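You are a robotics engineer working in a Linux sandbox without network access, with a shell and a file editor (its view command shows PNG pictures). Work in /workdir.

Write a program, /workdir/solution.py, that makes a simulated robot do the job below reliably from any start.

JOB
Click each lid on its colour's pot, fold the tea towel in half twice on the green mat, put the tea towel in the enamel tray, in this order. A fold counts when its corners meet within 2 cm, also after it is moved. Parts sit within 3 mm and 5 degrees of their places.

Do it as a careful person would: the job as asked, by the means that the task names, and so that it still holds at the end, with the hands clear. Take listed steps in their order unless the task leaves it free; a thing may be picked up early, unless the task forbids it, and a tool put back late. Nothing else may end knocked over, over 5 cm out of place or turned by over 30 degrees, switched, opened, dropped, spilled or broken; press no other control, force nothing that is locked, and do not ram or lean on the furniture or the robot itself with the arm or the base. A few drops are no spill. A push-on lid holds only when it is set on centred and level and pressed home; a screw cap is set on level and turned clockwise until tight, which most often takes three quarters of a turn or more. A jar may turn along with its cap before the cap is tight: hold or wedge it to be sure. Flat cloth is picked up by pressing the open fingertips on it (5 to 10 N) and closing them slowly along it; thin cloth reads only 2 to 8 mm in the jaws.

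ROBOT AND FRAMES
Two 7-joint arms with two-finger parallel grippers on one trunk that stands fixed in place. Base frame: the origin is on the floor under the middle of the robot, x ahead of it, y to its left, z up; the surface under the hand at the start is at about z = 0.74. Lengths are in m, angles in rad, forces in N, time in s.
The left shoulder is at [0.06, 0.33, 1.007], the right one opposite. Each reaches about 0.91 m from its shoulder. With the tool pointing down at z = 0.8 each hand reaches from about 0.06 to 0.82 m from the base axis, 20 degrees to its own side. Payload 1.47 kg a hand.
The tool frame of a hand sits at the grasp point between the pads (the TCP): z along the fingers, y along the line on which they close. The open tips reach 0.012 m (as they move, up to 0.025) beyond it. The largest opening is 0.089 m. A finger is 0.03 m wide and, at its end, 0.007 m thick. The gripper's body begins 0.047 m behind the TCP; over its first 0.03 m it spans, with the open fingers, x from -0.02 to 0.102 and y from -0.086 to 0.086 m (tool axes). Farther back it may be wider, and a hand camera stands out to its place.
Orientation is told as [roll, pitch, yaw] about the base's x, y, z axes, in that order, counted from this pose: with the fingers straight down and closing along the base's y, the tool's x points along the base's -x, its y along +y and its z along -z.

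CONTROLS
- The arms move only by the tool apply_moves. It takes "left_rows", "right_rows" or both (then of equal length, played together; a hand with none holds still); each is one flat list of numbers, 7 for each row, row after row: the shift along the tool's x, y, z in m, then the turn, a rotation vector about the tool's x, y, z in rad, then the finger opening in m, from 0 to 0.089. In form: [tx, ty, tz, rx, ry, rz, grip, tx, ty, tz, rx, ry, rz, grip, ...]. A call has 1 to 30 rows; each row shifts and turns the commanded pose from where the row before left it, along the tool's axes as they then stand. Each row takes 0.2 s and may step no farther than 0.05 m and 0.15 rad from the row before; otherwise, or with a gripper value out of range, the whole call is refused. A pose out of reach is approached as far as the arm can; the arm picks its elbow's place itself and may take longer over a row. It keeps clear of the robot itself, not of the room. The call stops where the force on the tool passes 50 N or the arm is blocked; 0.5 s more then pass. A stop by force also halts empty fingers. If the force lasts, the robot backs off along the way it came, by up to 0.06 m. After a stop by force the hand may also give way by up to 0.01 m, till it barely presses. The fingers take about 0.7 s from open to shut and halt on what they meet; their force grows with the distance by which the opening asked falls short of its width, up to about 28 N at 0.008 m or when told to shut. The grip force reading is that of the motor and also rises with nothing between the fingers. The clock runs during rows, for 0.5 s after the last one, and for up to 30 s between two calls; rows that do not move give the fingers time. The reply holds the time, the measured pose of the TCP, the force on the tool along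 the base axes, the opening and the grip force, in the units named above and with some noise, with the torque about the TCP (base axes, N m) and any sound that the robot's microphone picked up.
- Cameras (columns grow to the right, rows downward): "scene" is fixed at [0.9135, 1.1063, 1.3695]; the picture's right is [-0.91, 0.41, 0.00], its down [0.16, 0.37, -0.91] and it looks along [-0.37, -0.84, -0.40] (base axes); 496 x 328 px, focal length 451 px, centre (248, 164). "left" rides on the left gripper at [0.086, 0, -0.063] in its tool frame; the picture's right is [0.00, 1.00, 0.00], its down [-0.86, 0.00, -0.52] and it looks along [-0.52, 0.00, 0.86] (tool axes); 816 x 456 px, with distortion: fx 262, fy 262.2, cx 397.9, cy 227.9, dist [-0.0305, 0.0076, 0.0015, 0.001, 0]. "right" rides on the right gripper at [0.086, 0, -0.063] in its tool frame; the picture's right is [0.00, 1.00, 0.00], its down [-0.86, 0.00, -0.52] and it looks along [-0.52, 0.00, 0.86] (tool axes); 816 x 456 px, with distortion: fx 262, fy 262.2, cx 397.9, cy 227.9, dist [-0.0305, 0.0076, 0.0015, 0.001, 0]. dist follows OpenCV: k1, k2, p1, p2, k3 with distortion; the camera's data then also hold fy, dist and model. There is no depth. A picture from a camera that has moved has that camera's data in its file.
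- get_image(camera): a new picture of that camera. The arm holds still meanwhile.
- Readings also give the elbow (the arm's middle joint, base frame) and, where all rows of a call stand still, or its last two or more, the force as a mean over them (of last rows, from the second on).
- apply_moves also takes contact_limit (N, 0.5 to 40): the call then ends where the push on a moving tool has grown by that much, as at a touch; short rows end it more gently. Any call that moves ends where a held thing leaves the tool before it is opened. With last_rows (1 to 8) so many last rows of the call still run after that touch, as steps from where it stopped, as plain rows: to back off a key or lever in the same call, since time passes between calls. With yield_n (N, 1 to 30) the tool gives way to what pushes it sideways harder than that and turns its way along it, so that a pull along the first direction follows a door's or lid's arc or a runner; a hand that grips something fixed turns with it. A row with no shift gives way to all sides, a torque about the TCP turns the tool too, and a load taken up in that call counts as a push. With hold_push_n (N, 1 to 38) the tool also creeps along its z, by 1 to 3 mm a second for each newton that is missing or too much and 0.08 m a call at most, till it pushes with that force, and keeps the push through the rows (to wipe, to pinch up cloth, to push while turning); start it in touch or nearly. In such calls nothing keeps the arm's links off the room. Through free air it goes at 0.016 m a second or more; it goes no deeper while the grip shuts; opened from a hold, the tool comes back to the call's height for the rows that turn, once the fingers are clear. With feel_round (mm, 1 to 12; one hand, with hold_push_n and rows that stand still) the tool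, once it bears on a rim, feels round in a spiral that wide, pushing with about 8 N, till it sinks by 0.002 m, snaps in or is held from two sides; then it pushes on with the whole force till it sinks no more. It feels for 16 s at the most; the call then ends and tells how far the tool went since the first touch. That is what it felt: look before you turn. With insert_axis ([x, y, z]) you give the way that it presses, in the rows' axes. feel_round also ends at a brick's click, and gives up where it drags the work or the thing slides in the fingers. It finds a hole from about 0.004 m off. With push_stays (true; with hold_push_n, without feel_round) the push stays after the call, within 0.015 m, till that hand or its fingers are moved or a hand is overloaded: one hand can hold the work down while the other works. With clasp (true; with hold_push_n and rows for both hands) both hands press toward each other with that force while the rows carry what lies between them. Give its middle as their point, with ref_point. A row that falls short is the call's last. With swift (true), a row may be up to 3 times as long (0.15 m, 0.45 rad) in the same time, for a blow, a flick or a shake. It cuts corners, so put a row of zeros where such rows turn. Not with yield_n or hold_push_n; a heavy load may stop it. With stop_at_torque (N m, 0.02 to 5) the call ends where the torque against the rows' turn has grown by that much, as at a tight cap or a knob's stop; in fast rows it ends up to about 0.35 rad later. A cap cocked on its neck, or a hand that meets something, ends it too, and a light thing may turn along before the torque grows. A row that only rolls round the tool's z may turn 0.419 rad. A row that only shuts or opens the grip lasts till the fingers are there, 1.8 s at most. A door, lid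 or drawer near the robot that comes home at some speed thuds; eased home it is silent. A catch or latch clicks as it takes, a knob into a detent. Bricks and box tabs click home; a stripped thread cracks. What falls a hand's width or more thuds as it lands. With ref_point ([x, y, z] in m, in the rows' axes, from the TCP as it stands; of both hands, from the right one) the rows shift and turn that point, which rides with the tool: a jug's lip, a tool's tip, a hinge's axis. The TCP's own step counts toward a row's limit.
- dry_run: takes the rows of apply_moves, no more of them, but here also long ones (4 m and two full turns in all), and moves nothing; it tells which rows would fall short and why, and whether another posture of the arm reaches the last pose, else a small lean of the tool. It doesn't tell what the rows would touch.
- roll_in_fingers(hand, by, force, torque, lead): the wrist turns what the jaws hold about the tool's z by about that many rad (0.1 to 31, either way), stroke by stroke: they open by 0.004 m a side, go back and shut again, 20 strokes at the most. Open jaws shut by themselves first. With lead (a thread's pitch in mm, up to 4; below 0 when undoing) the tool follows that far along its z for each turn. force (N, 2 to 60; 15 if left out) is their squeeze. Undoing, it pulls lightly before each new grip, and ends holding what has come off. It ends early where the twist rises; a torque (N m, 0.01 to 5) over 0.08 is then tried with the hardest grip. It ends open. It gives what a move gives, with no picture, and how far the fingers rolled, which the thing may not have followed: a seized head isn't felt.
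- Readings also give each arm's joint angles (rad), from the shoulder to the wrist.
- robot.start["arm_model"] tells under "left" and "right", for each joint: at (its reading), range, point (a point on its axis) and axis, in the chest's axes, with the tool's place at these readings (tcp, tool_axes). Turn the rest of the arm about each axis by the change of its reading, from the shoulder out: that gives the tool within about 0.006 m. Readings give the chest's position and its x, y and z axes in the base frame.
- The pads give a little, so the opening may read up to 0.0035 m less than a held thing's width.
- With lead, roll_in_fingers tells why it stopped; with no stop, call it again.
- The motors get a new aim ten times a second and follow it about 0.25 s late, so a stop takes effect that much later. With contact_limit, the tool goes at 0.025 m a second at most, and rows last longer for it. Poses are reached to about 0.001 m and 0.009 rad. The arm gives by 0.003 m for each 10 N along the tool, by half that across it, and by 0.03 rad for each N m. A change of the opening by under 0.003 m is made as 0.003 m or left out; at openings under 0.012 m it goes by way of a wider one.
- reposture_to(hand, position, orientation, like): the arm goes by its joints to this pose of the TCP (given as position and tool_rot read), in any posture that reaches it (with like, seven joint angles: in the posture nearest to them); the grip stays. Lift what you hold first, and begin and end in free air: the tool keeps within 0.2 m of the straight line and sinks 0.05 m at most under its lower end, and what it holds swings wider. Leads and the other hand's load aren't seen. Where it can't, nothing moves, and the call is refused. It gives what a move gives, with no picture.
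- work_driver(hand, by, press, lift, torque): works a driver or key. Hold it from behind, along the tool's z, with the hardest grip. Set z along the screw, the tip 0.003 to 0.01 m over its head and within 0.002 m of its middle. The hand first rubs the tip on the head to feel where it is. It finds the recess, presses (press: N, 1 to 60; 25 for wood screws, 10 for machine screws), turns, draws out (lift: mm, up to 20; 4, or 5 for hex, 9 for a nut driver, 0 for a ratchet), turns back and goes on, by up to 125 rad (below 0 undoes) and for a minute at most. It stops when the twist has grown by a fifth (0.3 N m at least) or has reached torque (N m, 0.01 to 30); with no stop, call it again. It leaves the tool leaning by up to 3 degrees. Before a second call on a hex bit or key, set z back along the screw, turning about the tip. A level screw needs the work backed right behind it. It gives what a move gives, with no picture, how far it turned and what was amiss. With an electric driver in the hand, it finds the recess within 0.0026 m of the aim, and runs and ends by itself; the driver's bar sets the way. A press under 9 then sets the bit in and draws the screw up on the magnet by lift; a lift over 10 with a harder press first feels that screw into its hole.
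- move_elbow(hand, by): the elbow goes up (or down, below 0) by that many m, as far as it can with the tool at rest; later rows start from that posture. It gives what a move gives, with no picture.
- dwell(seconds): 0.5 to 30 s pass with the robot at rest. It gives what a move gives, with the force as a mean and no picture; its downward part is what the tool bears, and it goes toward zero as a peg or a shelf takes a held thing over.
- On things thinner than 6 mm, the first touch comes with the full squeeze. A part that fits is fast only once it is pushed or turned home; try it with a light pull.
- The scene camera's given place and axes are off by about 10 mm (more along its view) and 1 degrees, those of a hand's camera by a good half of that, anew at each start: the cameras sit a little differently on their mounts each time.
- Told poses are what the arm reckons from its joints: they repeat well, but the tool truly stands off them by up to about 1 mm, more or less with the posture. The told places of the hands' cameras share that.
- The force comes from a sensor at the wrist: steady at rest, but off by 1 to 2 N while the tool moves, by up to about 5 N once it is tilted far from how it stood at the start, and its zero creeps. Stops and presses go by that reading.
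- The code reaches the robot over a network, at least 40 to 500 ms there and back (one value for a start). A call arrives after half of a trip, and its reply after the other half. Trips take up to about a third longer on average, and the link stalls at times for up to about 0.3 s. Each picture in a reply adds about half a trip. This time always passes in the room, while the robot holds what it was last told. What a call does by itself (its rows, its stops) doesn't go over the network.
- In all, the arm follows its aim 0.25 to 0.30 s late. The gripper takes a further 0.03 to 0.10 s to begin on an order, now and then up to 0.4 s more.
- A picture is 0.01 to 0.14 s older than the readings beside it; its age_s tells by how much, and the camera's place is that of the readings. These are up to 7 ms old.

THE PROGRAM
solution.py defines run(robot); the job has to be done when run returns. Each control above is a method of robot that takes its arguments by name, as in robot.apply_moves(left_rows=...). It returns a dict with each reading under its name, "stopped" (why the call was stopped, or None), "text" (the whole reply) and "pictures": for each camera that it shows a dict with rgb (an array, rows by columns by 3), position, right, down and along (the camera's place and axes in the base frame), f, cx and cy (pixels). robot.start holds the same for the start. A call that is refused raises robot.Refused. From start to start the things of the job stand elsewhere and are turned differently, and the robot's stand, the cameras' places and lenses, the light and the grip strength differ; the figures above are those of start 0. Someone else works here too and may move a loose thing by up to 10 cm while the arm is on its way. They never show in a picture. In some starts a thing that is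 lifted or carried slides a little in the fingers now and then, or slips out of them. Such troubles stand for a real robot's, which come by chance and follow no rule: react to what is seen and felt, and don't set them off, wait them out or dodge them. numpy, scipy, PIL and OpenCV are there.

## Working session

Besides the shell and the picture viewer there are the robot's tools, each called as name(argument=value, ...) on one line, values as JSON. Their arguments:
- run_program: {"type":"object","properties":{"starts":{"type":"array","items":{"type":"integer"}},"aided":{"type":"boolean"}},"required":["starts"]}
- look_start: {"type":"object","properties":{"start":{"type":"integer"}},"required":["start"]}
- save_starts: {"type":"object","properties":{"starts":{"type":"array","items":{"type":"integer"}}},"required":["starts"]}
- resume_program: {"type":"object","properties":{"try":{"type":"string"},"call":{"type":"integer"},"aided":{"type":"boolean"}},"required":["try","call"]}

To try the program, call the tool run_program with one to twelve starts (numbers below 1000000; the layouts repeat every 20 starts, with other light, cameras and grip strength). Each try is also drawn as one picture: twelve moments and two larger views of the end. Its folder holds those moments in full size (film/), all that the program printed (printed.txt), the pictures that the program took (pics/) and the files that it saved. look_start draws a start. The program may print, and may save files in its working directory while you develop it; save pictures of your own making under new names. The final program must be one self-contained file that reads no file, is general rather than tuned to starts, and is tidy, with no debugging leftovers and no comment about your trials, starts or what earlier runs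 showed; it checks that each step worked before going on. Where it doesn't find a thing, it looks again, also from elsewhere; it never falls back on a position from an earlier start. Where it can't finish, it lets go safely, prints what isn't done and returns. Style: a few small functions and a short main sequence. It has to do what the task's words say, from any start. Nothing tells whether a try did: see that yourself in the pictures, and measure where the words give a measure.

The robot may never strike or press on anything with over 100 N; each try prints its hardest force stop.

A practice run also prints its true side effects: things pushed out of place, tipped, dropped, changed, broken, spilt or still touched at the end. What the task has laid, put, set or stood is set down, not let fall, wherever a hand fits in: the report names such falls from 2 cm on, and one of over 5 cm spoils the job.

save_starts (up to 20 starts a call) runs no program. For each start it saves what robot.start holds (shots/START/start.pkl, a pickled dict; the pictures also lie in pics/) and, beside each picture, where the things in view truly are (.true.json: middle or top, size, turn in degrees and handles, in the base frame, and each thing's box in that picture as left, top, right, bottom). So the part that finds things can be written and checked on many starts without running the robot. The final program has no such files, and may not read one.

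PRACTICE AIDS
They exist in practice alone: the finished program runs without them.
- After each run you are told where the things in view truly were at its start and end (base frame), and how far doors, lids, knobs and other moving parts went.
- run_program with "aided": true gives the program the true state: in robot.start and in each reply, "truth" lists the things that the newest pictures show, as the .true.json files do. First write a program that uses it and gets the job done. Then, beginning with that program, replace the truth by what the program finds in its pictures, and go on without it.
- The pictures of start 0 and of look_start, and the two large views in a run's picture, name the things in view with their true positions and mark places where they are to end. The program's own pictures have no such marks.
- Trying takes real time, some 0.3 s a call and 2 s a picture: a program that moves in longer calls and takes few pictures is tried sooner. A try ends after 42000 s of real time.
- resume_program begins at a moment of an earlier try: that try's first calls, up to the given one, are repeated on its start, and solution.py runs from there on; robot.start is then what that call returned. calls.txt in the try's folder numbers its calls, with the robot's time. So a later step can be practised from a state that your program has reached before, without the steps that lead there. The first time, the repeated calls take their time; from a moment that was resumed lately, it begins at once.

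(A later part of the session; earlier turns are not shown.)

```bash
cd /workdir; ls; wc -l src/*.py; cat dev/x1.py; ls runs | tail -20
```

```text
dev
pics
runs
shots
solution.py
src
start0
   48 src/0_head.py
  140 src/1_arms.py
  166 src/2_sight.py
  115 src/3_round_sight.py
  202 src/4_towel_sight.py
  172 src/5_lids.py
  247 src/6_towel.py
  206 src/7_folding.py
   14 src/8_main.py
 1310 total
def corners_of(rig):
    r = rig.robot.get_image(camera='left'); return np.array([x for x in r['truth'] if x['name'] == 'tea towel'][0]['own_corners'])
def report(rig, tag):
    C = corners_of(rig); print('%-12s max %.0f 2d %.0f' % (tag, 1e3 * max(norm(a - b) for a in C for b in C), 1e3 * max(norm((a - b)[:2]) for a in C for b in C)), np.round(1e3 * (C - [0, 0, 0.753])).astype(int).tolist()); return C
def run(robot):
    global TABLE
    rig = boot(robot, '091_start' + _os.getcwd().split('start')[-1]); rig.grip['left'] = 0
    tray = Box(rig.mat + [0.05, 0.49], np.array([0., 1]), 0.296, 0.232)
    lower_into(rig, tray, 0.0); look_for_tray(rig); C = report(rig, 'laid')
    tip = C[:, :2].min(0) * [1, 0] + C[:, :2].max(0) * [0, 1]; inward = unit([1., -1.])
    for yaw, way in ((1.5 * PI, np.array([0, -1.])), (1.75 * PI, inward)):
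        for d in (0.0, 0.09):
            rig.go({'left': [at('left', tip + d * way + 0.02 * inward, 0.83, yaw)]}, grip=OPEN, swift=True); rig.view('left')
    TABLE = 0.757
    def up(): rig.go({'left': [at('left', tip + 0.05 * inward, 0.85, rig.pose('left')[3])]})
    stroke_outward(rig, {'left': (tip + 0.04 * inward, inward)}, (0.014, 0.07), 0.035); up(); report(rig, 'pull')
    come_down(rig, {'left': touching('left', tip + 0.018 * inward, TABLE + 0.035, rig.pose('left')[3])}, 0.02)
    rig.play({'left': [[0] * 6 + [0.02]] * 30}, hold_push_n=25); report(rig, 'pressed'); rig.go({'left': [rig.nudged('left', z=0.04)]}); up(); report(rig, 'press')
    for inset in (0.043, 0.035):
        stroke_outward(rig, {'left': (tip + inset * inward, inward)}, (0.014, 0.044, 0.023, 0.07), 0); up(); report(rig, 'bend')
089_start252
089_start253
089_start254
089_start255
089_start256
089_start258
089_start259
090_start244
091_start260
091_start261
091_start262
091_start263
091_start266
091_start268
091_start271
091_start273
091_start274
091_start276
091_start277
091_start279
```

```bash
cd /workdir; cat src/0_*.py src/1_*.py src/2_*.py
```

```text
"""Clicks the lids on their pots, folds the tea towel twice on the mat and lays it in the tray."""
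from collections import namedtuple
from contextlib import suppress

import cv2
import numpy as np
from numpy.linalg import norm
from scipy.optimize import least_squares, linear_sum_assignment
from scipy.spatial.transform import Rotation as Rot

PI = np.pi
TABLE = 0.74
MAT_HALF = np.array([0.25, 0.32])
SIDE = {'left': 1, 'right': -1}
HANDS = tuple(SIDE)
OPEN = 0.089
LEFTWARD = np.array([0.0, 1.0])


class Unfinished(Exception):
    """A step that could not be done."""


def unit(v):
    v = np.asarray(v, float)
    return v / np.maximum(norm(v, axis=-1, keepdims=True), 1e-9)


def heading(v):
    return np.arctan2(v[1], v[0])


def towards(angle):
    return np.array([np.cos(angle), np.sin(angle)])


def across(v):
    return np.array([-v[1], v[0]])


def frame(along):
    return np.c_[along, across(along)]


def bell(error, width):
    return np.exp(-(error / width) ** 2)


# ---------------------------------------------------------------- arms
# A pose is [x, y, z, yaw, lean x, lean y]; the lean swings the fingertips out from straight down.

def tool_axes(yaw, lean):
    turn = Rot.from_rotvec([lean[1], -lean[0], 0]) * Rot.from_rotvec([0, 0, yaw])
    return turn.as_matrix() @ np.diag([-1.0, 1.0, -1.0])


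def from_shoulder(hand, xy):
    return np.asarray(xy[:2]) - [0.06, 0.33 * SIDE[hand]]


def needed_lean(hand, xy, z, way=None):
    """The least lean, outward or else along the line 'way', with which the hand reaches this point."""
    out = from_shoulder(hand, xy)
    way = unit(out) if way is None or abs(way @ unit(out)) < 0.4 else way * np.sign(way @ out)
    for lean in np.arange(0, 1.5, 0.02):
        axis = np.r_[way * np.sin(lean), -np.cos(lean)]
        wrist = np.r_[out, z - 1.007] - 0.247 * axis
        if np.hypot(norm(np.cross(wrist, axis)) - 0.076, wrist @ axis) < 0.635:
            break
    return way * lean


def at(hand, xy, z, yaw, lean=None):
    """The pose whose fingertips stand where those of an upright tool at (xy, z) would."""
    lean = needed_lean(hand, xy, z) if lean is None else lean
    return np.r_[np.r_[xy[:2], z] - 0.024 * (tool_axes(yaw, lean)[:, 2] + [0, 0, 1]), yaw, lean]


def touching(hand, xy, z, yaw, onward=(0, 0)):
    """Like 'at', but with both fingertips level and their lowest edges on the spot, even farther onward."""
    lean = needed_lean(hand, xy + onward, z, towards(yaw))
    edge = 0.015 * lean / max(norm(lean), 0.1)
    return at(hand, xy + edge, z + 0.015 * np.sin(norm(lean)), yaw, lean)


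def fingertips(point, yaw, lean, gap=0.005):
    """The pose that has the middle between the fingertips at this point."""
    return np.r_[point - (0.024 - 0.0115 * (gap / 0.085) ** 3) * tool_axes(yaw, lean)[:, 2], yaw, lean]


def camera_over(xy, height, yaw, tip=0.35):
    """The pose that puts the hand's camera that high above a point of the table."""
    lean = -towards(yaw) * tip
    return np.r_[np.r_[xy, TABLE + height] - tool_axes(yaw, lean) @ [0.086, 0, -0.063], yaw, lean]


def parked(hand):
    return at(hand, (0.35, 0.47 * SIDE[hand]), 1.05, SIDE[hand] * PI)


def yaw_closing_along(hand, angle, xy, later_turn=0.0):
    """The yaw that closes the jaws along this angle and leaves the wrist most room."""
    easiest = heading(from_shoulder(hand, xy)) / 2 + SIDE[hand] * PI - later_turn / 2
    return easiest + (angle - easiest) % PI - PI / 2


def row(a, b, grip):
    first, second = tool_axes(a[3], a[4:]), tool_axes(b[3], b[4:])
    return [*(first.T @ (b[:3] - a[:3])), *Rot.from_matrix(first.T @ second).as_rotvec(), grip]


class Rig:
    """The robot, its latest readings and what is known of the cameras and the table."""

    def __init__(self, robot):
        self.robot, self.last = robot, robot.start
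        self.grip = {hand: OPEN for hand in HANDS}
        self.mount = {hand: np.zeros(6) for hand in HANDS}
        self.cast = {hand: np.zeros(2) for hand in HANDS}
        self.mat = None         # its middle
        self.edge = None        # the y of the table's right edge
        self.snaps = 0          # how many the microphone has picked up
        self.free_edge = -1     # the towel's edge that was laid down first: -1 near, 1 far

    def pose(self, hand):
        turn = Rot.from_euler('xyz', self.last[hand + '_tool_rot'])
        place, along = self.last[hand + '_position'], turn.apply([0, 0, -1])
        lean = unit(along[:2]) * np.arctan2(norm(along[:2]), -along[2])
        yaw = heading((Rot.from_rotvec([-lean[1], lean[0], 0]) * turn).apply([1, 0, 0]))
        wrist = heading(from_shoulder(hand, place)) + SIDE[hand] * (PI + self.last[hand + '_joint angles'][6])
        return np.r_[place, yaw + 2 * PI * np.round((wrist - yaw) / (2 * PI)), lean]

    def nudged(self, hand, x=0.0, y=0.0, z=0.0):
        """The pose that has the fingertips so far from where they are."""
        pose = self.pose(hand)
        place = pose[:3] + 0.024 * (tool_axes(pose[3], pose[4:])[:, 2] + [0, 0, 1]) + [x, y, z]
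        return at(hand, place, place[2], pose[3])

    def gap(self, hand):
        return self.last[hand + '_finger_gap']

    def holds(self, *hands):
        return all(self.grip[hand] < 0.01 and 0.0004 < self.gap(hand) < 0.018 for hand in hands)

    def play(self, rows, **options):
        """Plays rows for one or both hands; tells whether all of them ran."""
        for k in range(0, max(map(len, rows.values())), 30):
            flat = {hand + '_rows': np.ravel(rows[hand][k:k + 30]).tolist() for hand in rows}
            self.last = self.robot.apply_moves(**flat, **options)
            self.snaps += 'snap' in self.last['text'].partition('heard:')[2]
            if self.last['stopped'] or 'out of reach' in self.last['text']:
                return False
        return True

    def go(self, ways, grip=None, step=0.048, swift=False, **options):
        """Moves hands through poses ({hand: [pose, ...]}), in step with each other."""
        stride, turn = (0.12, 0.38) if swift else (step, 0.138)
        if grip is not None:
            self.grip.update(dict.fromkeys(ways, grip))
        paths = {hand: [self.pose(hand)] for hand in ways}
        for aims in zip(*ways.values()):
            legs = [aim - paths[hand][-1] for hand, aim in zip(ways, aims)]
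            count = int(max(max(norm(leg[:3]) / stride, norm(leg[3:]) / turn) for leg in legs)) + 1
            for hand, aim in zip(ways, aims):
                paths[hand] += list(np.linspace(paths[hand][-1], aim, count + 1)[1:])
        rows = {hand: [row(a, b, self.grip[hand]) for a, b in zip(path, path[1:])] for hand, path in paths.items()}
        done = self.play(rows, **options, **({'swift': True} if swift else {}))
        if 'left the tool' in (self.last['stopped'] or '') and swift:     # open fingers came off what they pressed
            passed = np.argmin(sum(norm(np.array(paths[hand]) - self.pose(hand), axis=1) for hand in ways))
            return self.go({hand: path[passed + 1:] or path[-1:] for hand, path in paths.items()}, swift=True)
        return done

    def fingers(self, hands, gaps):
        self.grip.update(dict.fromkeys(hands, gaps[-1]))
        return self.play({hand: [[0] * 6 + [gap] for gap in gaps] for hand in hands})

    def unwind(self, hand):
        """Brings an elbow that has wandered off back over its shoulder, if the hand is high in the air."""
        angles, place = self.last[hand + '_joint angles'], self.last[hand + '_position']
        if abs(angles[0]) > 1 and place[2] > 0.93:
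            with suppress(self.robot.Refused):
                self.last = self.robot.reposture_to(hand=hand, position=place, orientation=self.last[hand + '_tool_rot'],
                                                    like=[0, 0, 0, angles[3], 0, *angles[5:]])

    def view(self, hand):
        return View(self.robot.get_image(camera=hand)['pictures'][hand], self.mount[hand], self.cast[hand])


# ---------------------------------------------------------------- cameras

MAT_TINT = np.array([-0.44, -0.17])     # log(red / green), log(blue / green) under white light
CELL = 0.002                            # the grain of plans drawn from pictures
Box = namedtuple('Box', 'middle along length width')


class View:
    """A hand camera's picture and geometry; mount (shift, turn) and cast are the camera's errors."""

    def __init__(self, picture, mount, cast):
        self.rgb = picture['rgb']
        self.lens = np.array([[picture['f'], 0, picture['cx']], [0, picture['fy'], picture['cy']], [0, 0, 1.0]])
        self.dist = np.array(picture['dist'], float)
        self.told_axes = Rot.from_matrix(np.array([picture[k] for k in ('right', 'down', 'along')]).T).as_matrix()
        self.told_place = np.array(picture['position'], float)
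        self.correct(mount)
        smooth = cv2.GaussianBlur(self.rgb.astype(np.float32), (0, 0), 0.8)
        self.light = smooth[..., 1]
        self.tint = np.log((smooth[..., ::2] + 4) / (smooth[..., 1:2] + 4)) - cast
        red, blue = np.moveaxis(self.tint + cast, -1, 0)
        self.overlit_yellow = (self.light > 248) & (red < 0.04) & (np.maximum(blue, self.tint[..., 1] + 0.02) < -0.09)
        self.mat = biggest(closed((red < -0.2) & (blue < 0.15) & (blue - red > 0.12) & (self.light > 25), 1))
        self.mat_tints = (self.tint + cast)[self.mat]

    def correct(self, mount):
        self.place = self.told_place + self.told_axes @ mount[:3]
        self.axes = self.told_axes @ Rot.from_rotvec(mount[3:]).as_matrix()

    def pixel(self, points):
        local = (np.asarray(points, float) - self.place) @ self.axes
        x, y = np.moveaxis(np.clip(local[..., :2] / np.maximum(local[..., 2:], 1e-6), -2.2, 2.2), -1, 0)
        k1, k2, p1, p2, k3 = self.dist
        r2 = x * x + y * y
        radial = 1 + r2 * (k1 + r2 * (k2 + r2 * k3))
        u = x * radial + 2 * p1 * x * y + p2 * (r2 + 2 * x * x)
        v = y * radial + p1 * (r2 + 2 * y * y) + 2 * p2 * x * y
        return np.stack([u, v], -1) * np.diag(self.lens)[:2] + self.lens[:2, 2]

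    def rays(self, pixels):
        flat = cv2.undistortPoints(np.asarray(pixels, float).reshape(-1, 1, 2), self.lens, self.dist)[:, 0]
        return np.c_[flat, np.ones(len(flat))]

    def ground(self, rays, z):
        way = rays @ self.axes.T
        return self.place[:2] + way[:, :2] * (z - self.place[2]) / np.minimum(way[:, 2:], -1e-3)

    def read(self, image, xy, z):
        """The values of an image (of this picture's shape) at points of a level plane."""
        pixels = self.pixel(np.concatenate([xy, np.full_like(xy[..., :1], z)], -1))
        return sample(image, pixels)


def sample(image, pixels):
    spots = np.asarray(pixels, np.float32).reshape(len(pixels), -1, 2)
    values = cv2.remap(image.astype(np.float32), spots, None, cv2.INTER_LINEAR)
    return values.reshape(pixels.shape[:-1] + image.shape[2:])


def grid(low, high, cell):
    return np.stack(np.meshgrid(*[np.arange(a, b, cell) for a, b in zip(low, high)], indexing='ij'), -1)


def morphed(mask, how, radius):
    ball = cv2.getStructuringElement(cv2.MORPH_ELLIPSE, (2 * radius + 1,) * 2)
    return cv2.morphologyEx(mask.astype(np.uint8), how, ball) > 0


def closed(mask, radius):
    return morphed(mask, cv2.MORPH_CLOSE, radius)


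def opened(mask, radius):
    return morphed(mask, cv2.MORPH_OPEN, radius)


def biggest(mask):
    count, labels, stats, _ = cv2.connectedComponentsWithStats(mask.astype(np.uint8), connectivity=4)
    return labels == 1 + np.argmax(stats[1:, 4]) if count > 1 else mask


def filled(mask):
    patches = cv2.findContours(mask.astype(np.uint8), cv2.RETR_EXTERNAL, cv2.CHAIN_APPROX_NONE)[0]
    return cv2.drawContours(mask.astype(np.uint8), patches, -1, 1, cv2.FILLED) > 0


def border(mask):
    """The (column, row) points round a mask's one patch."""
    found = cv2.findContours(mask.astype(np.uint8), cv2.RETR_EXTERNAL, cv2.CHAIN_APPROX_NONE)[0]
    return max(found, key=len)[:, 0].astype(float) if found else np.zeros((0, 2))


def area(outline):
    return cv2.contourArea(outline.astype(np.float32))


def long_axis(outline):
    """The direction (leftward) of the longer side of the least rectangle round an outline."""
    _, (a, b), turn = cv2.minAreaRect(outline.astype(np.float32))
    along = towards(np.radians(turn) + (PI / 2 if b > a else 0))
    return along * np.sign(along[1] or 1)


def softened(misfit):
    """Residuals for a least-squares fit that outliers hardly pull."""
    return np.sign(misfit) * np.sqrt(np.log1p(misfit ** 2))


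def fit_box(outline, size=None):
    """The rectangle, of this size or of any, that an outline follows best; 'along' is its long axis, leftward."""
    def misfit(x):
        local = (outline - x[:2]) @ frame(towards(x[2]))
        return softened((abs(local) - np.divide(size or x[3:], 2)).max(1) / 0.002)

    middle, sides, _ = cv2.minAreaRect(outline.astype(np.float32))
    x = least_squares(misfit, np.r_[middle, heading(long_axis(outline)), max(sides), min(sides)], x_scale=0.003).x
    return Box(x[:2], towards(x[2]), *(size or x[3:]))


def mat_edge(view):
    """Rays to the points where the mat meets wood."""
    points = border(view.mat)
    if len(points) < 50:
        return np.zeros((0, 3))
    normal = unit(np.roll(points, -4, 0) - np.roll(points, 4, 0))[:, ::-1] * [-1, 1]
    steps = np.arange(-4, 5.01, 0.5)
    colours = sample(view.rgb, points[:, None] + steps[:, None] * normal[:, None])
    redness = colours[..., 0] - colours[..., 1]
    inner, outer = redness[:, :3].mean(1), redness[:, -3:].mean(1)
    share = np.clip((redness - inner[:, None]) / np.maximum(outer - inner, 1)[:, None], 0, 1)
    edge = points + (steps[-1] + 0.25 - 0.5 * share.sum(1))[:, None] * normal
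    red, green, blue = (colours[:, -3:].mean(1) + 4).T
    half = np.array(view.mat.shape[::-1]) / 2
    good = (red > 1.12 * green) & (green > 1.15 * blue) & (outer - inner > 25) & (abs(points - half) < half - 7).all(1)
    return view.rays(edge[good][::2]) if good.any() else np.zeros((0, 3))


def calibrate(rig, views):
    """Fits the mat's place and the cameras' errors to the mat as seen in [(hand, view), ...]."""
    edges = [mat_edge(view) for _, view in views]
    cells = grid((0, -1), (1.3, 0.7), 0.004)
    green = biggest(opened(np.max([view.read(view.mat, cells, TABLE) > 0.5 for _, view in views], 0), 3))
    if green.sum() < 5000:
        raise Unfinished('the green mat is not in sight')
    middle, _, turn = cv2.minAreaRect(cells[green].astype(np.float32))
    x = np.r_[np.zeros(12), middle, (np.radians(turn) + PI / 4) % (PI / 2) - PI / 4, 0, 0]
    spread = np.tile([0.005] * 3 + [0.01] * 3, 2)

    def cost(x, scale):
        misfit = []
        for (hand, view), rays in zip(views, edges):
            k = HANDS.index(hand)
            view.correct(x[6 * k:6 * k + 6])
            points = view.ground(rays, TABLE)
            off = (abs((points - x[12:14]) @ frame(towards(x[14]))) - MAT_HALF).max(1)
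            distance = np.hypot(norm(points - view.place[:2], axis=1), view.place[2] - TABLE)
            misfit.append(off * 0.4 / distance - x[15 + k])
        return np.r_[0.5 * softened(np.concatenate(misfit) / scale), x[:12] / spread, x[15:] / 0.0003]

    for scale in (0.01, 0.003, 0.001, 0.0005):
        x = least_squares(cost, x, x_scale=0.003, max_nfev=15, args=(scale,)).x
    rig.mount, rig.mat = {'left': x[:6], 'right': x[6:12]}, x[12:14]
    for hand in HANDS:
        rig.cast[hand] = np.median(np.concatenate([view.mat_tints for own, view in views if own == hand]), 0) - MAT_TINT
```

```bash
cd /workdir; cat src/3_*.py src/4_*.py
```

```text
# ---------------------------------------------------------------- seeing the lids, the pots and the tray

TINTS = {'wood': (0.21, -0.31), 'mat': MAT_TINT, 'plain': (0, 0),
         'pink': (0.35, 0.2), 'green': (-0.5, -0.47), 'red': (0.8, -0.03)}
COLOURS = 'red', 'green', 'pink', 'white', 'black'
Round = namedtuple('Round', 'radius height z')      # z: the usual height of its middle
LID, POT = Round(0.021, 0.016, 0.757), Round(0.0175, 0.026, 0.776)
PITCH = 0.056                                       # from pot to pot in the rack
TRAY_SIZE, TRAY_FLOOR, TRAY_RIM = (0.3, 0.235), 0.753, 0.774
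RING = towards(np.arange(96) * PI / 48).T


def yellow_mask(view):
    red, blue = np.moveaxis(view.tint, -1, 0)
    return opened((blue < -0.22) & (red > -0.12) & (red < -0.41 * blue) & (view.light > 20) | view.overlit_yellow, 1)


def colour_masks(view):
    """For each of TINTS and COLOURS, the pixels that show it."""
    nearest = np.argmin([norm(view.tint - tint, axis=-1) for tint in TINTS.values()], 0)
    nearest[(view.light < 35) & (norm(view.tint, axis=-1) < 0.3)] = list(TINTS).index('plain')
    masks = {name: nearest == k for k, name in enumerate(TINTS)}
    return dict(masks, white=masks['plain'] & (view.light > 85), black=masks['plain'] & (view.light < 135))


def rims(pose, shape):
    """Points round both rims of a cylinder; its pose is [x, y, z, turn about x, turn about y]."""
    points = np.c_[np.r_[RING, RING] * shape.radius, np.repeat([0.5, -0.5], len(RING)) * shape.height]
    return Rot.from_rotvec([*pose[3:], 0]).apply(points) + pose[:3]


def outline_reach(view, own, behind, points, span):
    """Directions in the picture, and how far along each the thing near these points reaches."""
    ways, pixels = RING[::2], view.pixel(points)
    edge = pixels[np.argmax(pixels @ ways.T, 0)]
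    steps = np.arange(-span - 2.5, span + 2.6, 0.5)
    lines = edge[:, None] + steps[:, None] * ways[:, None]
    colours = sample(view.rgb, lines)
    change = norm(colours[:, 6:-4] - colours[:, 4:-6], axis=2)
    rating = change * sample(own, lines)[:, :-10] * sample(behind, lines)[:, 10:]
    best = rating.argmax(1)[:, None]
    weight = np.maximum(change - np.take_along_axis(change, best, 1) / 2, 0) * (abs(np.arange(change.shape[1]) - best) <= 3)
    reach = (edge * ways).sum(1) + weight @ steps[5:-5] / np.maximum(weight.sum(1), 1e-6)
    return ways[rating.max(1) > 5], reach[rating.max(1) > 5]


def fit_round(view, colour, shape, guess, spread):
    """The pose of a lid or pot near a guess, and the share of its outline that bears it out."""
    masks = colour_masks(view)
    own, behind = masks[colour], ~masks[colour] & ~masks['black']
    scaled = np.zeros(5)
    for span, scale in ((0.01, 2), (0.005, 1), (0.002, 0.5)):
        span = np.ceil(span * view.lens[0, 0] / norm(view.place - guess[:3]))
        ways, reach = outline_reach(view, own, behind, rims(guess + scaled * spread, shape), span)

        def misfit(x):
            return (view.pixel(rims(guess + x * spread, shape)) @ ways.T).max(0) - reach

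        scaled = least_squares(lambda x: np.r_[softened(misfit(x) / scale), x], scaled, max_nfev=20).x
    return guess + scaled * spread, np.sum(abs(misfit(scaled)) < 1) / 48


def spot_scores(plans, shape):
    """For each colour and cell, how well a round thing of this shape explains the plans of all views."""
    radius = norm(grid((-0.036, -0.036), (0.037, 0.037), CELL), axis=-1)
    inside, around = radius < shape.radius - 0.003, abs(radius - shape.radius - 0.01) < 0.004
    kernel = inside / inside.sum() - 1.3 * around / around.sum()
    return {colour: np.min([cv2.filter2D(plan[colour], -1, kernel) for plan in plans], 0) for colour in COLOURS}


def find_set(views, middle):
    """Where the pots and the loose lids are around this point, each as {colour: xy}."""
    cells = grid(middle - [0.2, 0.36], middle + [0.25, 0.36], CELL)
    masks = [colour_masks(view) for view in views]
    pots, lids = [spot_scores([{colour: view.read(mask[colour], cells, shape.z) for colour in COLOURS}
                               for view, mask in zip(views, masks)], shape) for shape in (POT, LID)]
    any_pot = np.max(list(pots.values()), 0).clip(0)

    def rack(angle):
        slots = np.round(np.outer(np.arange(-2, 3), towards(angle)) * PITCH / CELL).astype(int)
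        total = sum(np.roll(any_pot, -slot, (0, 1)) for slot in slots)
        return total.max(), (slots + np.unravel_index(total.argmax(), total.shape)) % total.shape

    score, slots = max(map(rack, np.arange(0, PI, 0.015)), key=lambda found: found[0])
    if score < 2:
        return {}, {}
    slots = tuple(slots.T)
    order = linear_sum_assignment([-pots[colour][slots] for colour in COLOURS])[1]
    loose = norm(cells[:, :, None] - cells[slots], axis=-1).min(-1) > 0.03
    lids = {colour: (score * loose).ravel() for colour, score in lids.items()}
    return (dict(zip(COLOURS, cells[slots][order])),
            {colour: cells.reshape(-1, 2)[score.argmax()] for colour, score in lids.items() if score.max() > 0.35})


def find_tray(view):
    """The box of the tray's rim, or None."""
    cells = grid(view.place[:2] - 0.35, view.place[:2] + 0.35, CELL)
    white = filled(closed(view.read(colour_masks(view)['white'], cells, TRAY_RIM) > 0.5, 2))
    broad = cv2.morphologyEx(white.astype(np.uint8), cv2.MORPH_OPEN, np.ones((83, 11), np.uint8))     # without the drying rack
    for patch in cv2.findContours(broad, cv2.RETR_EXTERNAL, cv2.CHAIN_APPROX_NONE)[0]:
        outline = cells[patch[:, 0, 1], patch[:, 0, 0]]
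        if abs(area(outline) / np.prod(TRAY_SIZE) - 1) < 0.2:
            tray = fit_box(outline)
            if norm(np.subtract(tray[2:], TRAY_SIZE)) < 0.02:
                return tray
    return None


def find_edge(view, mat):
    """The y at which the table's top ends on the right of the mat, or None."""
    cells = grid((view.place[0] - 0.04, mat[1] - MAT_HALF[1] - 0.1), (view.place[0] + 0.12, mat[1] - MAT_HALF[1] - 0.008), 0.0005)
    wooden = view.read(colour_masks(view)['wood'], cells, TABLE).mean(0)[::-1] > 0.5
    return cells[0, -1 - wooden.argmin(), 1] if wooden[0] and not wooden.all() else None


# ---------------------------------------------------------------- seeing the towel

LONG, SHORT = 0.433, 0.313      # the towel's edges
STRIPES = 0.038                 # how far its pairs of stripes run from the short edges
Tip = namedtuple('Tip', 'index place inward sharp clean long_edge on_top')


def evenly(points):
    """A polygon as evenly spaced points, anticlockwise."""
    run = np.cumsum(norm(points - np.roll(points, 1, 0), axis=1))
    points = np.stack([np.interp(np.arange(0, run[-1], CELL), run, p, period=run[-1]) for p in points.T], 1)
    return points if cv2.contourArea(points.astype(np.float32), True) > 0 else points[::-1]


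def hull(outline):
    return evenly(cv2.convexHull(outline.astype(np.float32))[:, 0]) if len(outline) else outline


def towel_outline(view, middle, half, z, mat):
    """The towel's outline within a box; empty if it isn't there."""
    cells = grid(middle - half, middle + half, CELL)
    yellow = view.read(yellow_mask(view), cells, z) > 0.5
    not_mat = view.read((view.tint[..., 0] > -0.15) & (view.light > 12), cells, z) > 0.5
    on_mat = (abs(cells - mat) < MAT_HALF - 0.008).all(-1) & (cells[..., 1] < mat[1] + 0.28)
    body = biggest(closed(yellow, 6))
    nearby = morphed(body, cv2.MORPH_DILATE, 20)
    mask = biggest(opened(closed(not_mat & np.where(on_mat, nearby, body) | body & yellow, 1), 1))
    if mask.sum() * CELL ** 2 < 0.005:
        return np.zeros((0, 2))
    points = cells[0, 0] + border(mask)[:, ::-1] * CELL
    return evenly((points + np.roll(points, 1, 0) + np.roll(points, -1, 0)) / 3)


def fit_line(points):
    """Middle, direction (first to last) and scatter of points along a line."""
    middle = points.mean(0)
    _, sizes, axes = np.linalg.svd(points - middle, full_matrices=False)
    return middle, axes[0] * np.sign(axes[0] @ (points[-1] - points[0])), sizes[1] / np.sqrt(len(points))


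def striped(view, corner, short_edge, long_edge):
    """0 to 1: how clearly the stripes run beside this edge of a corner."""
    spots = grid((0.006, -0.03), (0.04, 0.031), CELL) + [0, STRIPES]
    redness = np.median(view.read(view.tint[..., 0], corner + spots @ [short_edge, long_edge], TABLE + 0.004), 0)
    return np.clip((redness[10:21].mean() - max(redness[:7].mean(), redness[-6:].mean())) / 0.08, 0, 1)


def uncovered(view, corner, short_edge, long_edge):
    """0 to 1: how much of the stripes far from this corner shows, as no other flap lies on them."""
    spots = grid((0.01, -0.005), (0.27, 0.085), CELL)
    redness = view.read(view.tint[..., 0], corner + spots @ [short_edge, long_edge], TABLE + 0.004)
    marks = np.clip(redness - np.median(redness[:40]) - 0.05, 0, 0.1).sum(1)
    return np.clip(marks[-55:] / max(0.6 * marks[:40].mean(), 0.1), 0, 1).mean()


def tips(outline, view):
    """The points that jut out; 'clean' rates each as a true corner that lies flat."""
    def opening(span):
        ahead, behind = unit(np.roll(outline, -span, 0) - outline), unit(np.roll(outline, span, 0) - outline)
        return (heading(behind.T) - heading(ahead.T)) % (2 * PI), unit(ahead + behind)

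    if not len(outline):
        return []
    jut, inward = 0.7 * opening(10)[0] + 0.3 * opening(25)[0], opening(15)[1]
    found = []
    for i in np.flatnonzero((jut < 2.55) & (jut == np.min([np.roll(jut, k) for k in range(-14, 15)], 0))):
        (p, a, scatter_a), (q, b, scatter_b) = [
            fit_line(np.take(outline, i + way * np.arange(4, 22), 0, mode='wrap')) for way in (1, -1)]
        square, corner = bell(a @ b, 0.35), outline[i]
        if square > 0.1:
            corner = p + a * np.linalg.solve(np.c_[a, -b], q - p)[0]
            square *= bell(max(scatter_a, scatter_b), 0.0025) * bell(norm(corner - outline[i]), 0.015)
            marks = striped(view, corner, a, b), striped(view, corner, b, a)
            square *= abs(marks[0] - marks[1])
            a, b = (b, a) if marks[0] > marks[1] else (a, b)
        found.append(Tip(i, outline[i], inward[i], np.clip(2.55 - jut[i], 0, 1), square, a, uncovered(view, corner, b, a)))
    return found


def lies_beyond(outline, pair):
    """Whether the towel lies on the far side of the line between two tips."""
    return (outline.mean(0) - pair['left'].place) @ across(pair['right'].place - pair['left'].place) > 0


def best_pair(outline, found, laid):
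    """The tips for the two hands: the ends of a long edge if possible, else far-flung ones.
    A towel that has just been laid out is not taken by a diagonal again."""
    longest, least = (0.45, -0.2) if laid else (1, 0.3)

    def rating(pair):
        left, right = pair['left'], pair['right']
        span, way = norm(right.place - left.place), unit(right.place - left.place)
        overreach = sum(max(norm(from_shoulder(hand, pinch_point(pair[hand]))) - 0.71, 0) for hand in HANDS)
        if not 0.33 < span < longest or overreach > 0.04 or way[1] > -0.3:
            return least
        between = np.roll(outline, -left.index, 0)[:(right.index - left.index) % len(outline)]
        straight = bell(np.percentile(abs((between - left.place) @ across(way)), 80), 0.02)
        pointing = [tip.clean * bell(norm(tip.long_edge - SIDE[hand] * way), 0.3) for hand, tip in pair.items()]
        on_top = max(min(1, 3 * share) * tip.on_top ** 2 for share, tip in zip(pointing, pair.values()))
        edge = (3 if lies_beyond(outline, pair) else 1.5) * sum(pointing) + 2 * straight + 4 * on_top
        return edge * bell(span - 0.42, 0.09) + 0.2 * (left.sharp + right.sharp) + 8 * (min(span, 0.5) - 0.38) - 20 * overreach

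    pair = max(({'left': left, 'right': right} for left in found for right in found), key=rating, default=None)
    return pair if pair and rating(pair) > least else None


def pinch_point(tip, inset=0.024):
    return tip.place + inset * tip.inward


Sheet = namedtuple('Sheet', 'middle along length widths near far')


def as_sheet(outline):
    """The outline taken as a rectangle: 'along' is its long axis (leftward), and 'widths' and 'near'
    give its width and its near edge's points at even steps from the right end to the left."""
    along = long_axis(outline)
    away = -across(along)
    s, t = outline @ along, outline @ away
    ends = np.percentile(s, [4, 96])
    stations = np.linspace(ends[0] + 0.025, ends[1] - 0.025, 21)
    near, far = np.array([[f(t[abs(s - k) < 0.003]) for k in stations] for f in (np.min, np.max)])
    middle = ends.mean() * along + np.median(near + far) / 2 * away
    edges = [np.outer(stations, along) + np.outer(edge, away) for edge in (near, far)]
    return Sheet(middle, along, ends[1] - ends[0], far - near, *edges)


def exit_point(outline, start, way):
    """Where the line from start along way leaves the outline."""
    close = abs((outline - start) @ across(way)) < 0.012
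    reach = (outline[close] - start) @ way
    return start + way * np.median(reach[reach > reach.max() - 0.01])


def sheet_corners(outline):
    """The corners of a spread towel as {(hand, edge): (tip, inward, shortfall)}; edge is -1 near, 1 far.
    The shortfall is how far the tip stays inside the rectangle that the towel's edges mark."""
    box, found = fit_box(outline, (LONG, SHORT)), {}
    for hand in HANDS:
        for edge in (-1, 1):
            sideways, forward = SIDE[hand] * box.along, -edge * across(box.along)
            outward = unit(sideways + forward)
            beyond = (outline - box.middle - sideways * LONG / 2 - forward * SHORT / 2) @ outward
            found[hand, edge] = outline[beyond > beyond.max() - 0.002].mean(0), -outward, -beyond.max()
    return found


def askew(outline):
    """The corners of a spread towel that fall short of their place or have a pleat beside them."""
    widths = as_sheet(outline).widths
    pleated = {'left': widths[-3:].min() < SHORT - 0.008, 'right': widths[:3].min() < SHORT - 0.008}
    return {(hand, edge) for (hand, edge), corner in sheet_corners(outline).items() if corner[2] > 0.009 or pleated[hand]}


def mat_level(views, around):
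    """The height at which two close views show the mat's grid lines in the same places."""
    cells = grid(around - 0.07, around + 0.07, 0.001)
    lines = [cv2.morphologyEx(np.log(view.light + 4), cv2.MORPH_TOPHAT, np.ones((7, 7))).clip(0, 0.3)
             * morphed(closed(view.tint[..., 0] < -0.15, 3), cv2.MORPH_ERODE, 5) for view in views]
    return max(TABLE + np.arange(-0.01, 0.0101, 0.0005),
               key=lambda z: np.sum(views[0].read(lines[0], cells, z) * views[1].read(lines[1], cells, z)))


def corner_lift(views, near, inward, mat):
    """Where a corner's edges would meet and how high its tip stands, from two close views; None if it isn't there."""
    edges, z = unit([inward + across(inward), inward - across(inward)]), mat_level(views, near) + 0.001
    spots = grid((-0.06, -0.06), (0.065, 0.065), 0.0005)
    on_mat = (abs(near + spots @ edges - mat) < MAT_HALF - 0.004).all(-1)
    cloths, seen, slopes = [], [], []
    for view in views:
        yellow = view.read(yellow_mask(view) & (view.light > 0.25 * np.percentile(view.light, 90)), near + spots @ edges, z)
        cloth = spots[biggest(closed(opened(on_mat & (yellow > 0.5), 2), 16))]
        if np.sum(cloth.min(1) < 0.03) < 2000 or cloth.sum(1).min() < -0.11:
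            return None
        cloths.append(cloth)
        seen.append(near + cloth[cloth.sum(1) < cloth.sum(1).min() + 0.001].mean(0) @ edges)
        slopes.append((seen[-1] - view.place[:2]) / (view.place[2] - z))
    place = near + [np.sort(cloths[0][cloths[0][:, 1 - k] > 0.04, k])[:100].max(initial=-0.06) - 0.001 for k in (0, 1)] @ edges
    return place, (seen[1] - seen[0]) @ inward / ((slopes[1] - slopes[0]) @ inward)


def end_of(box):
    return box.middle + box.along * box.length / 2


def top_layer_off(view, box, end, z):
    """How far at most a folded towel's top layer ends from this point, as told by its stripes in five lanes."""
    spots = end + grid((0, -0.07), (0.0995, 0.0695), 0.001) @ frame(-box.along).T
    lanes = np.median(view.read(view.tint[..., 0], spots, z).reshape(len(spots), 5, -1), 2).T
    return max(abs(0.009 + 0.001 * np.convolve(lane, np.ones(19), 'valid').argmax() - STRIPES) for lane in lanes)


def folded(outline, length, give):
    """The box of a towel that is folded to half its width and to this length, within so much; else None."""
    if not len(outline):
        return None
    box = fit_box(outline)
    if abs(box.length - length) > 0.018 or abs(box.width - SHORT / 2) > 0.02:
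        return None
    return box if abs(as_sheet(outline).widths - SHORT / 2).max() < give else None
```

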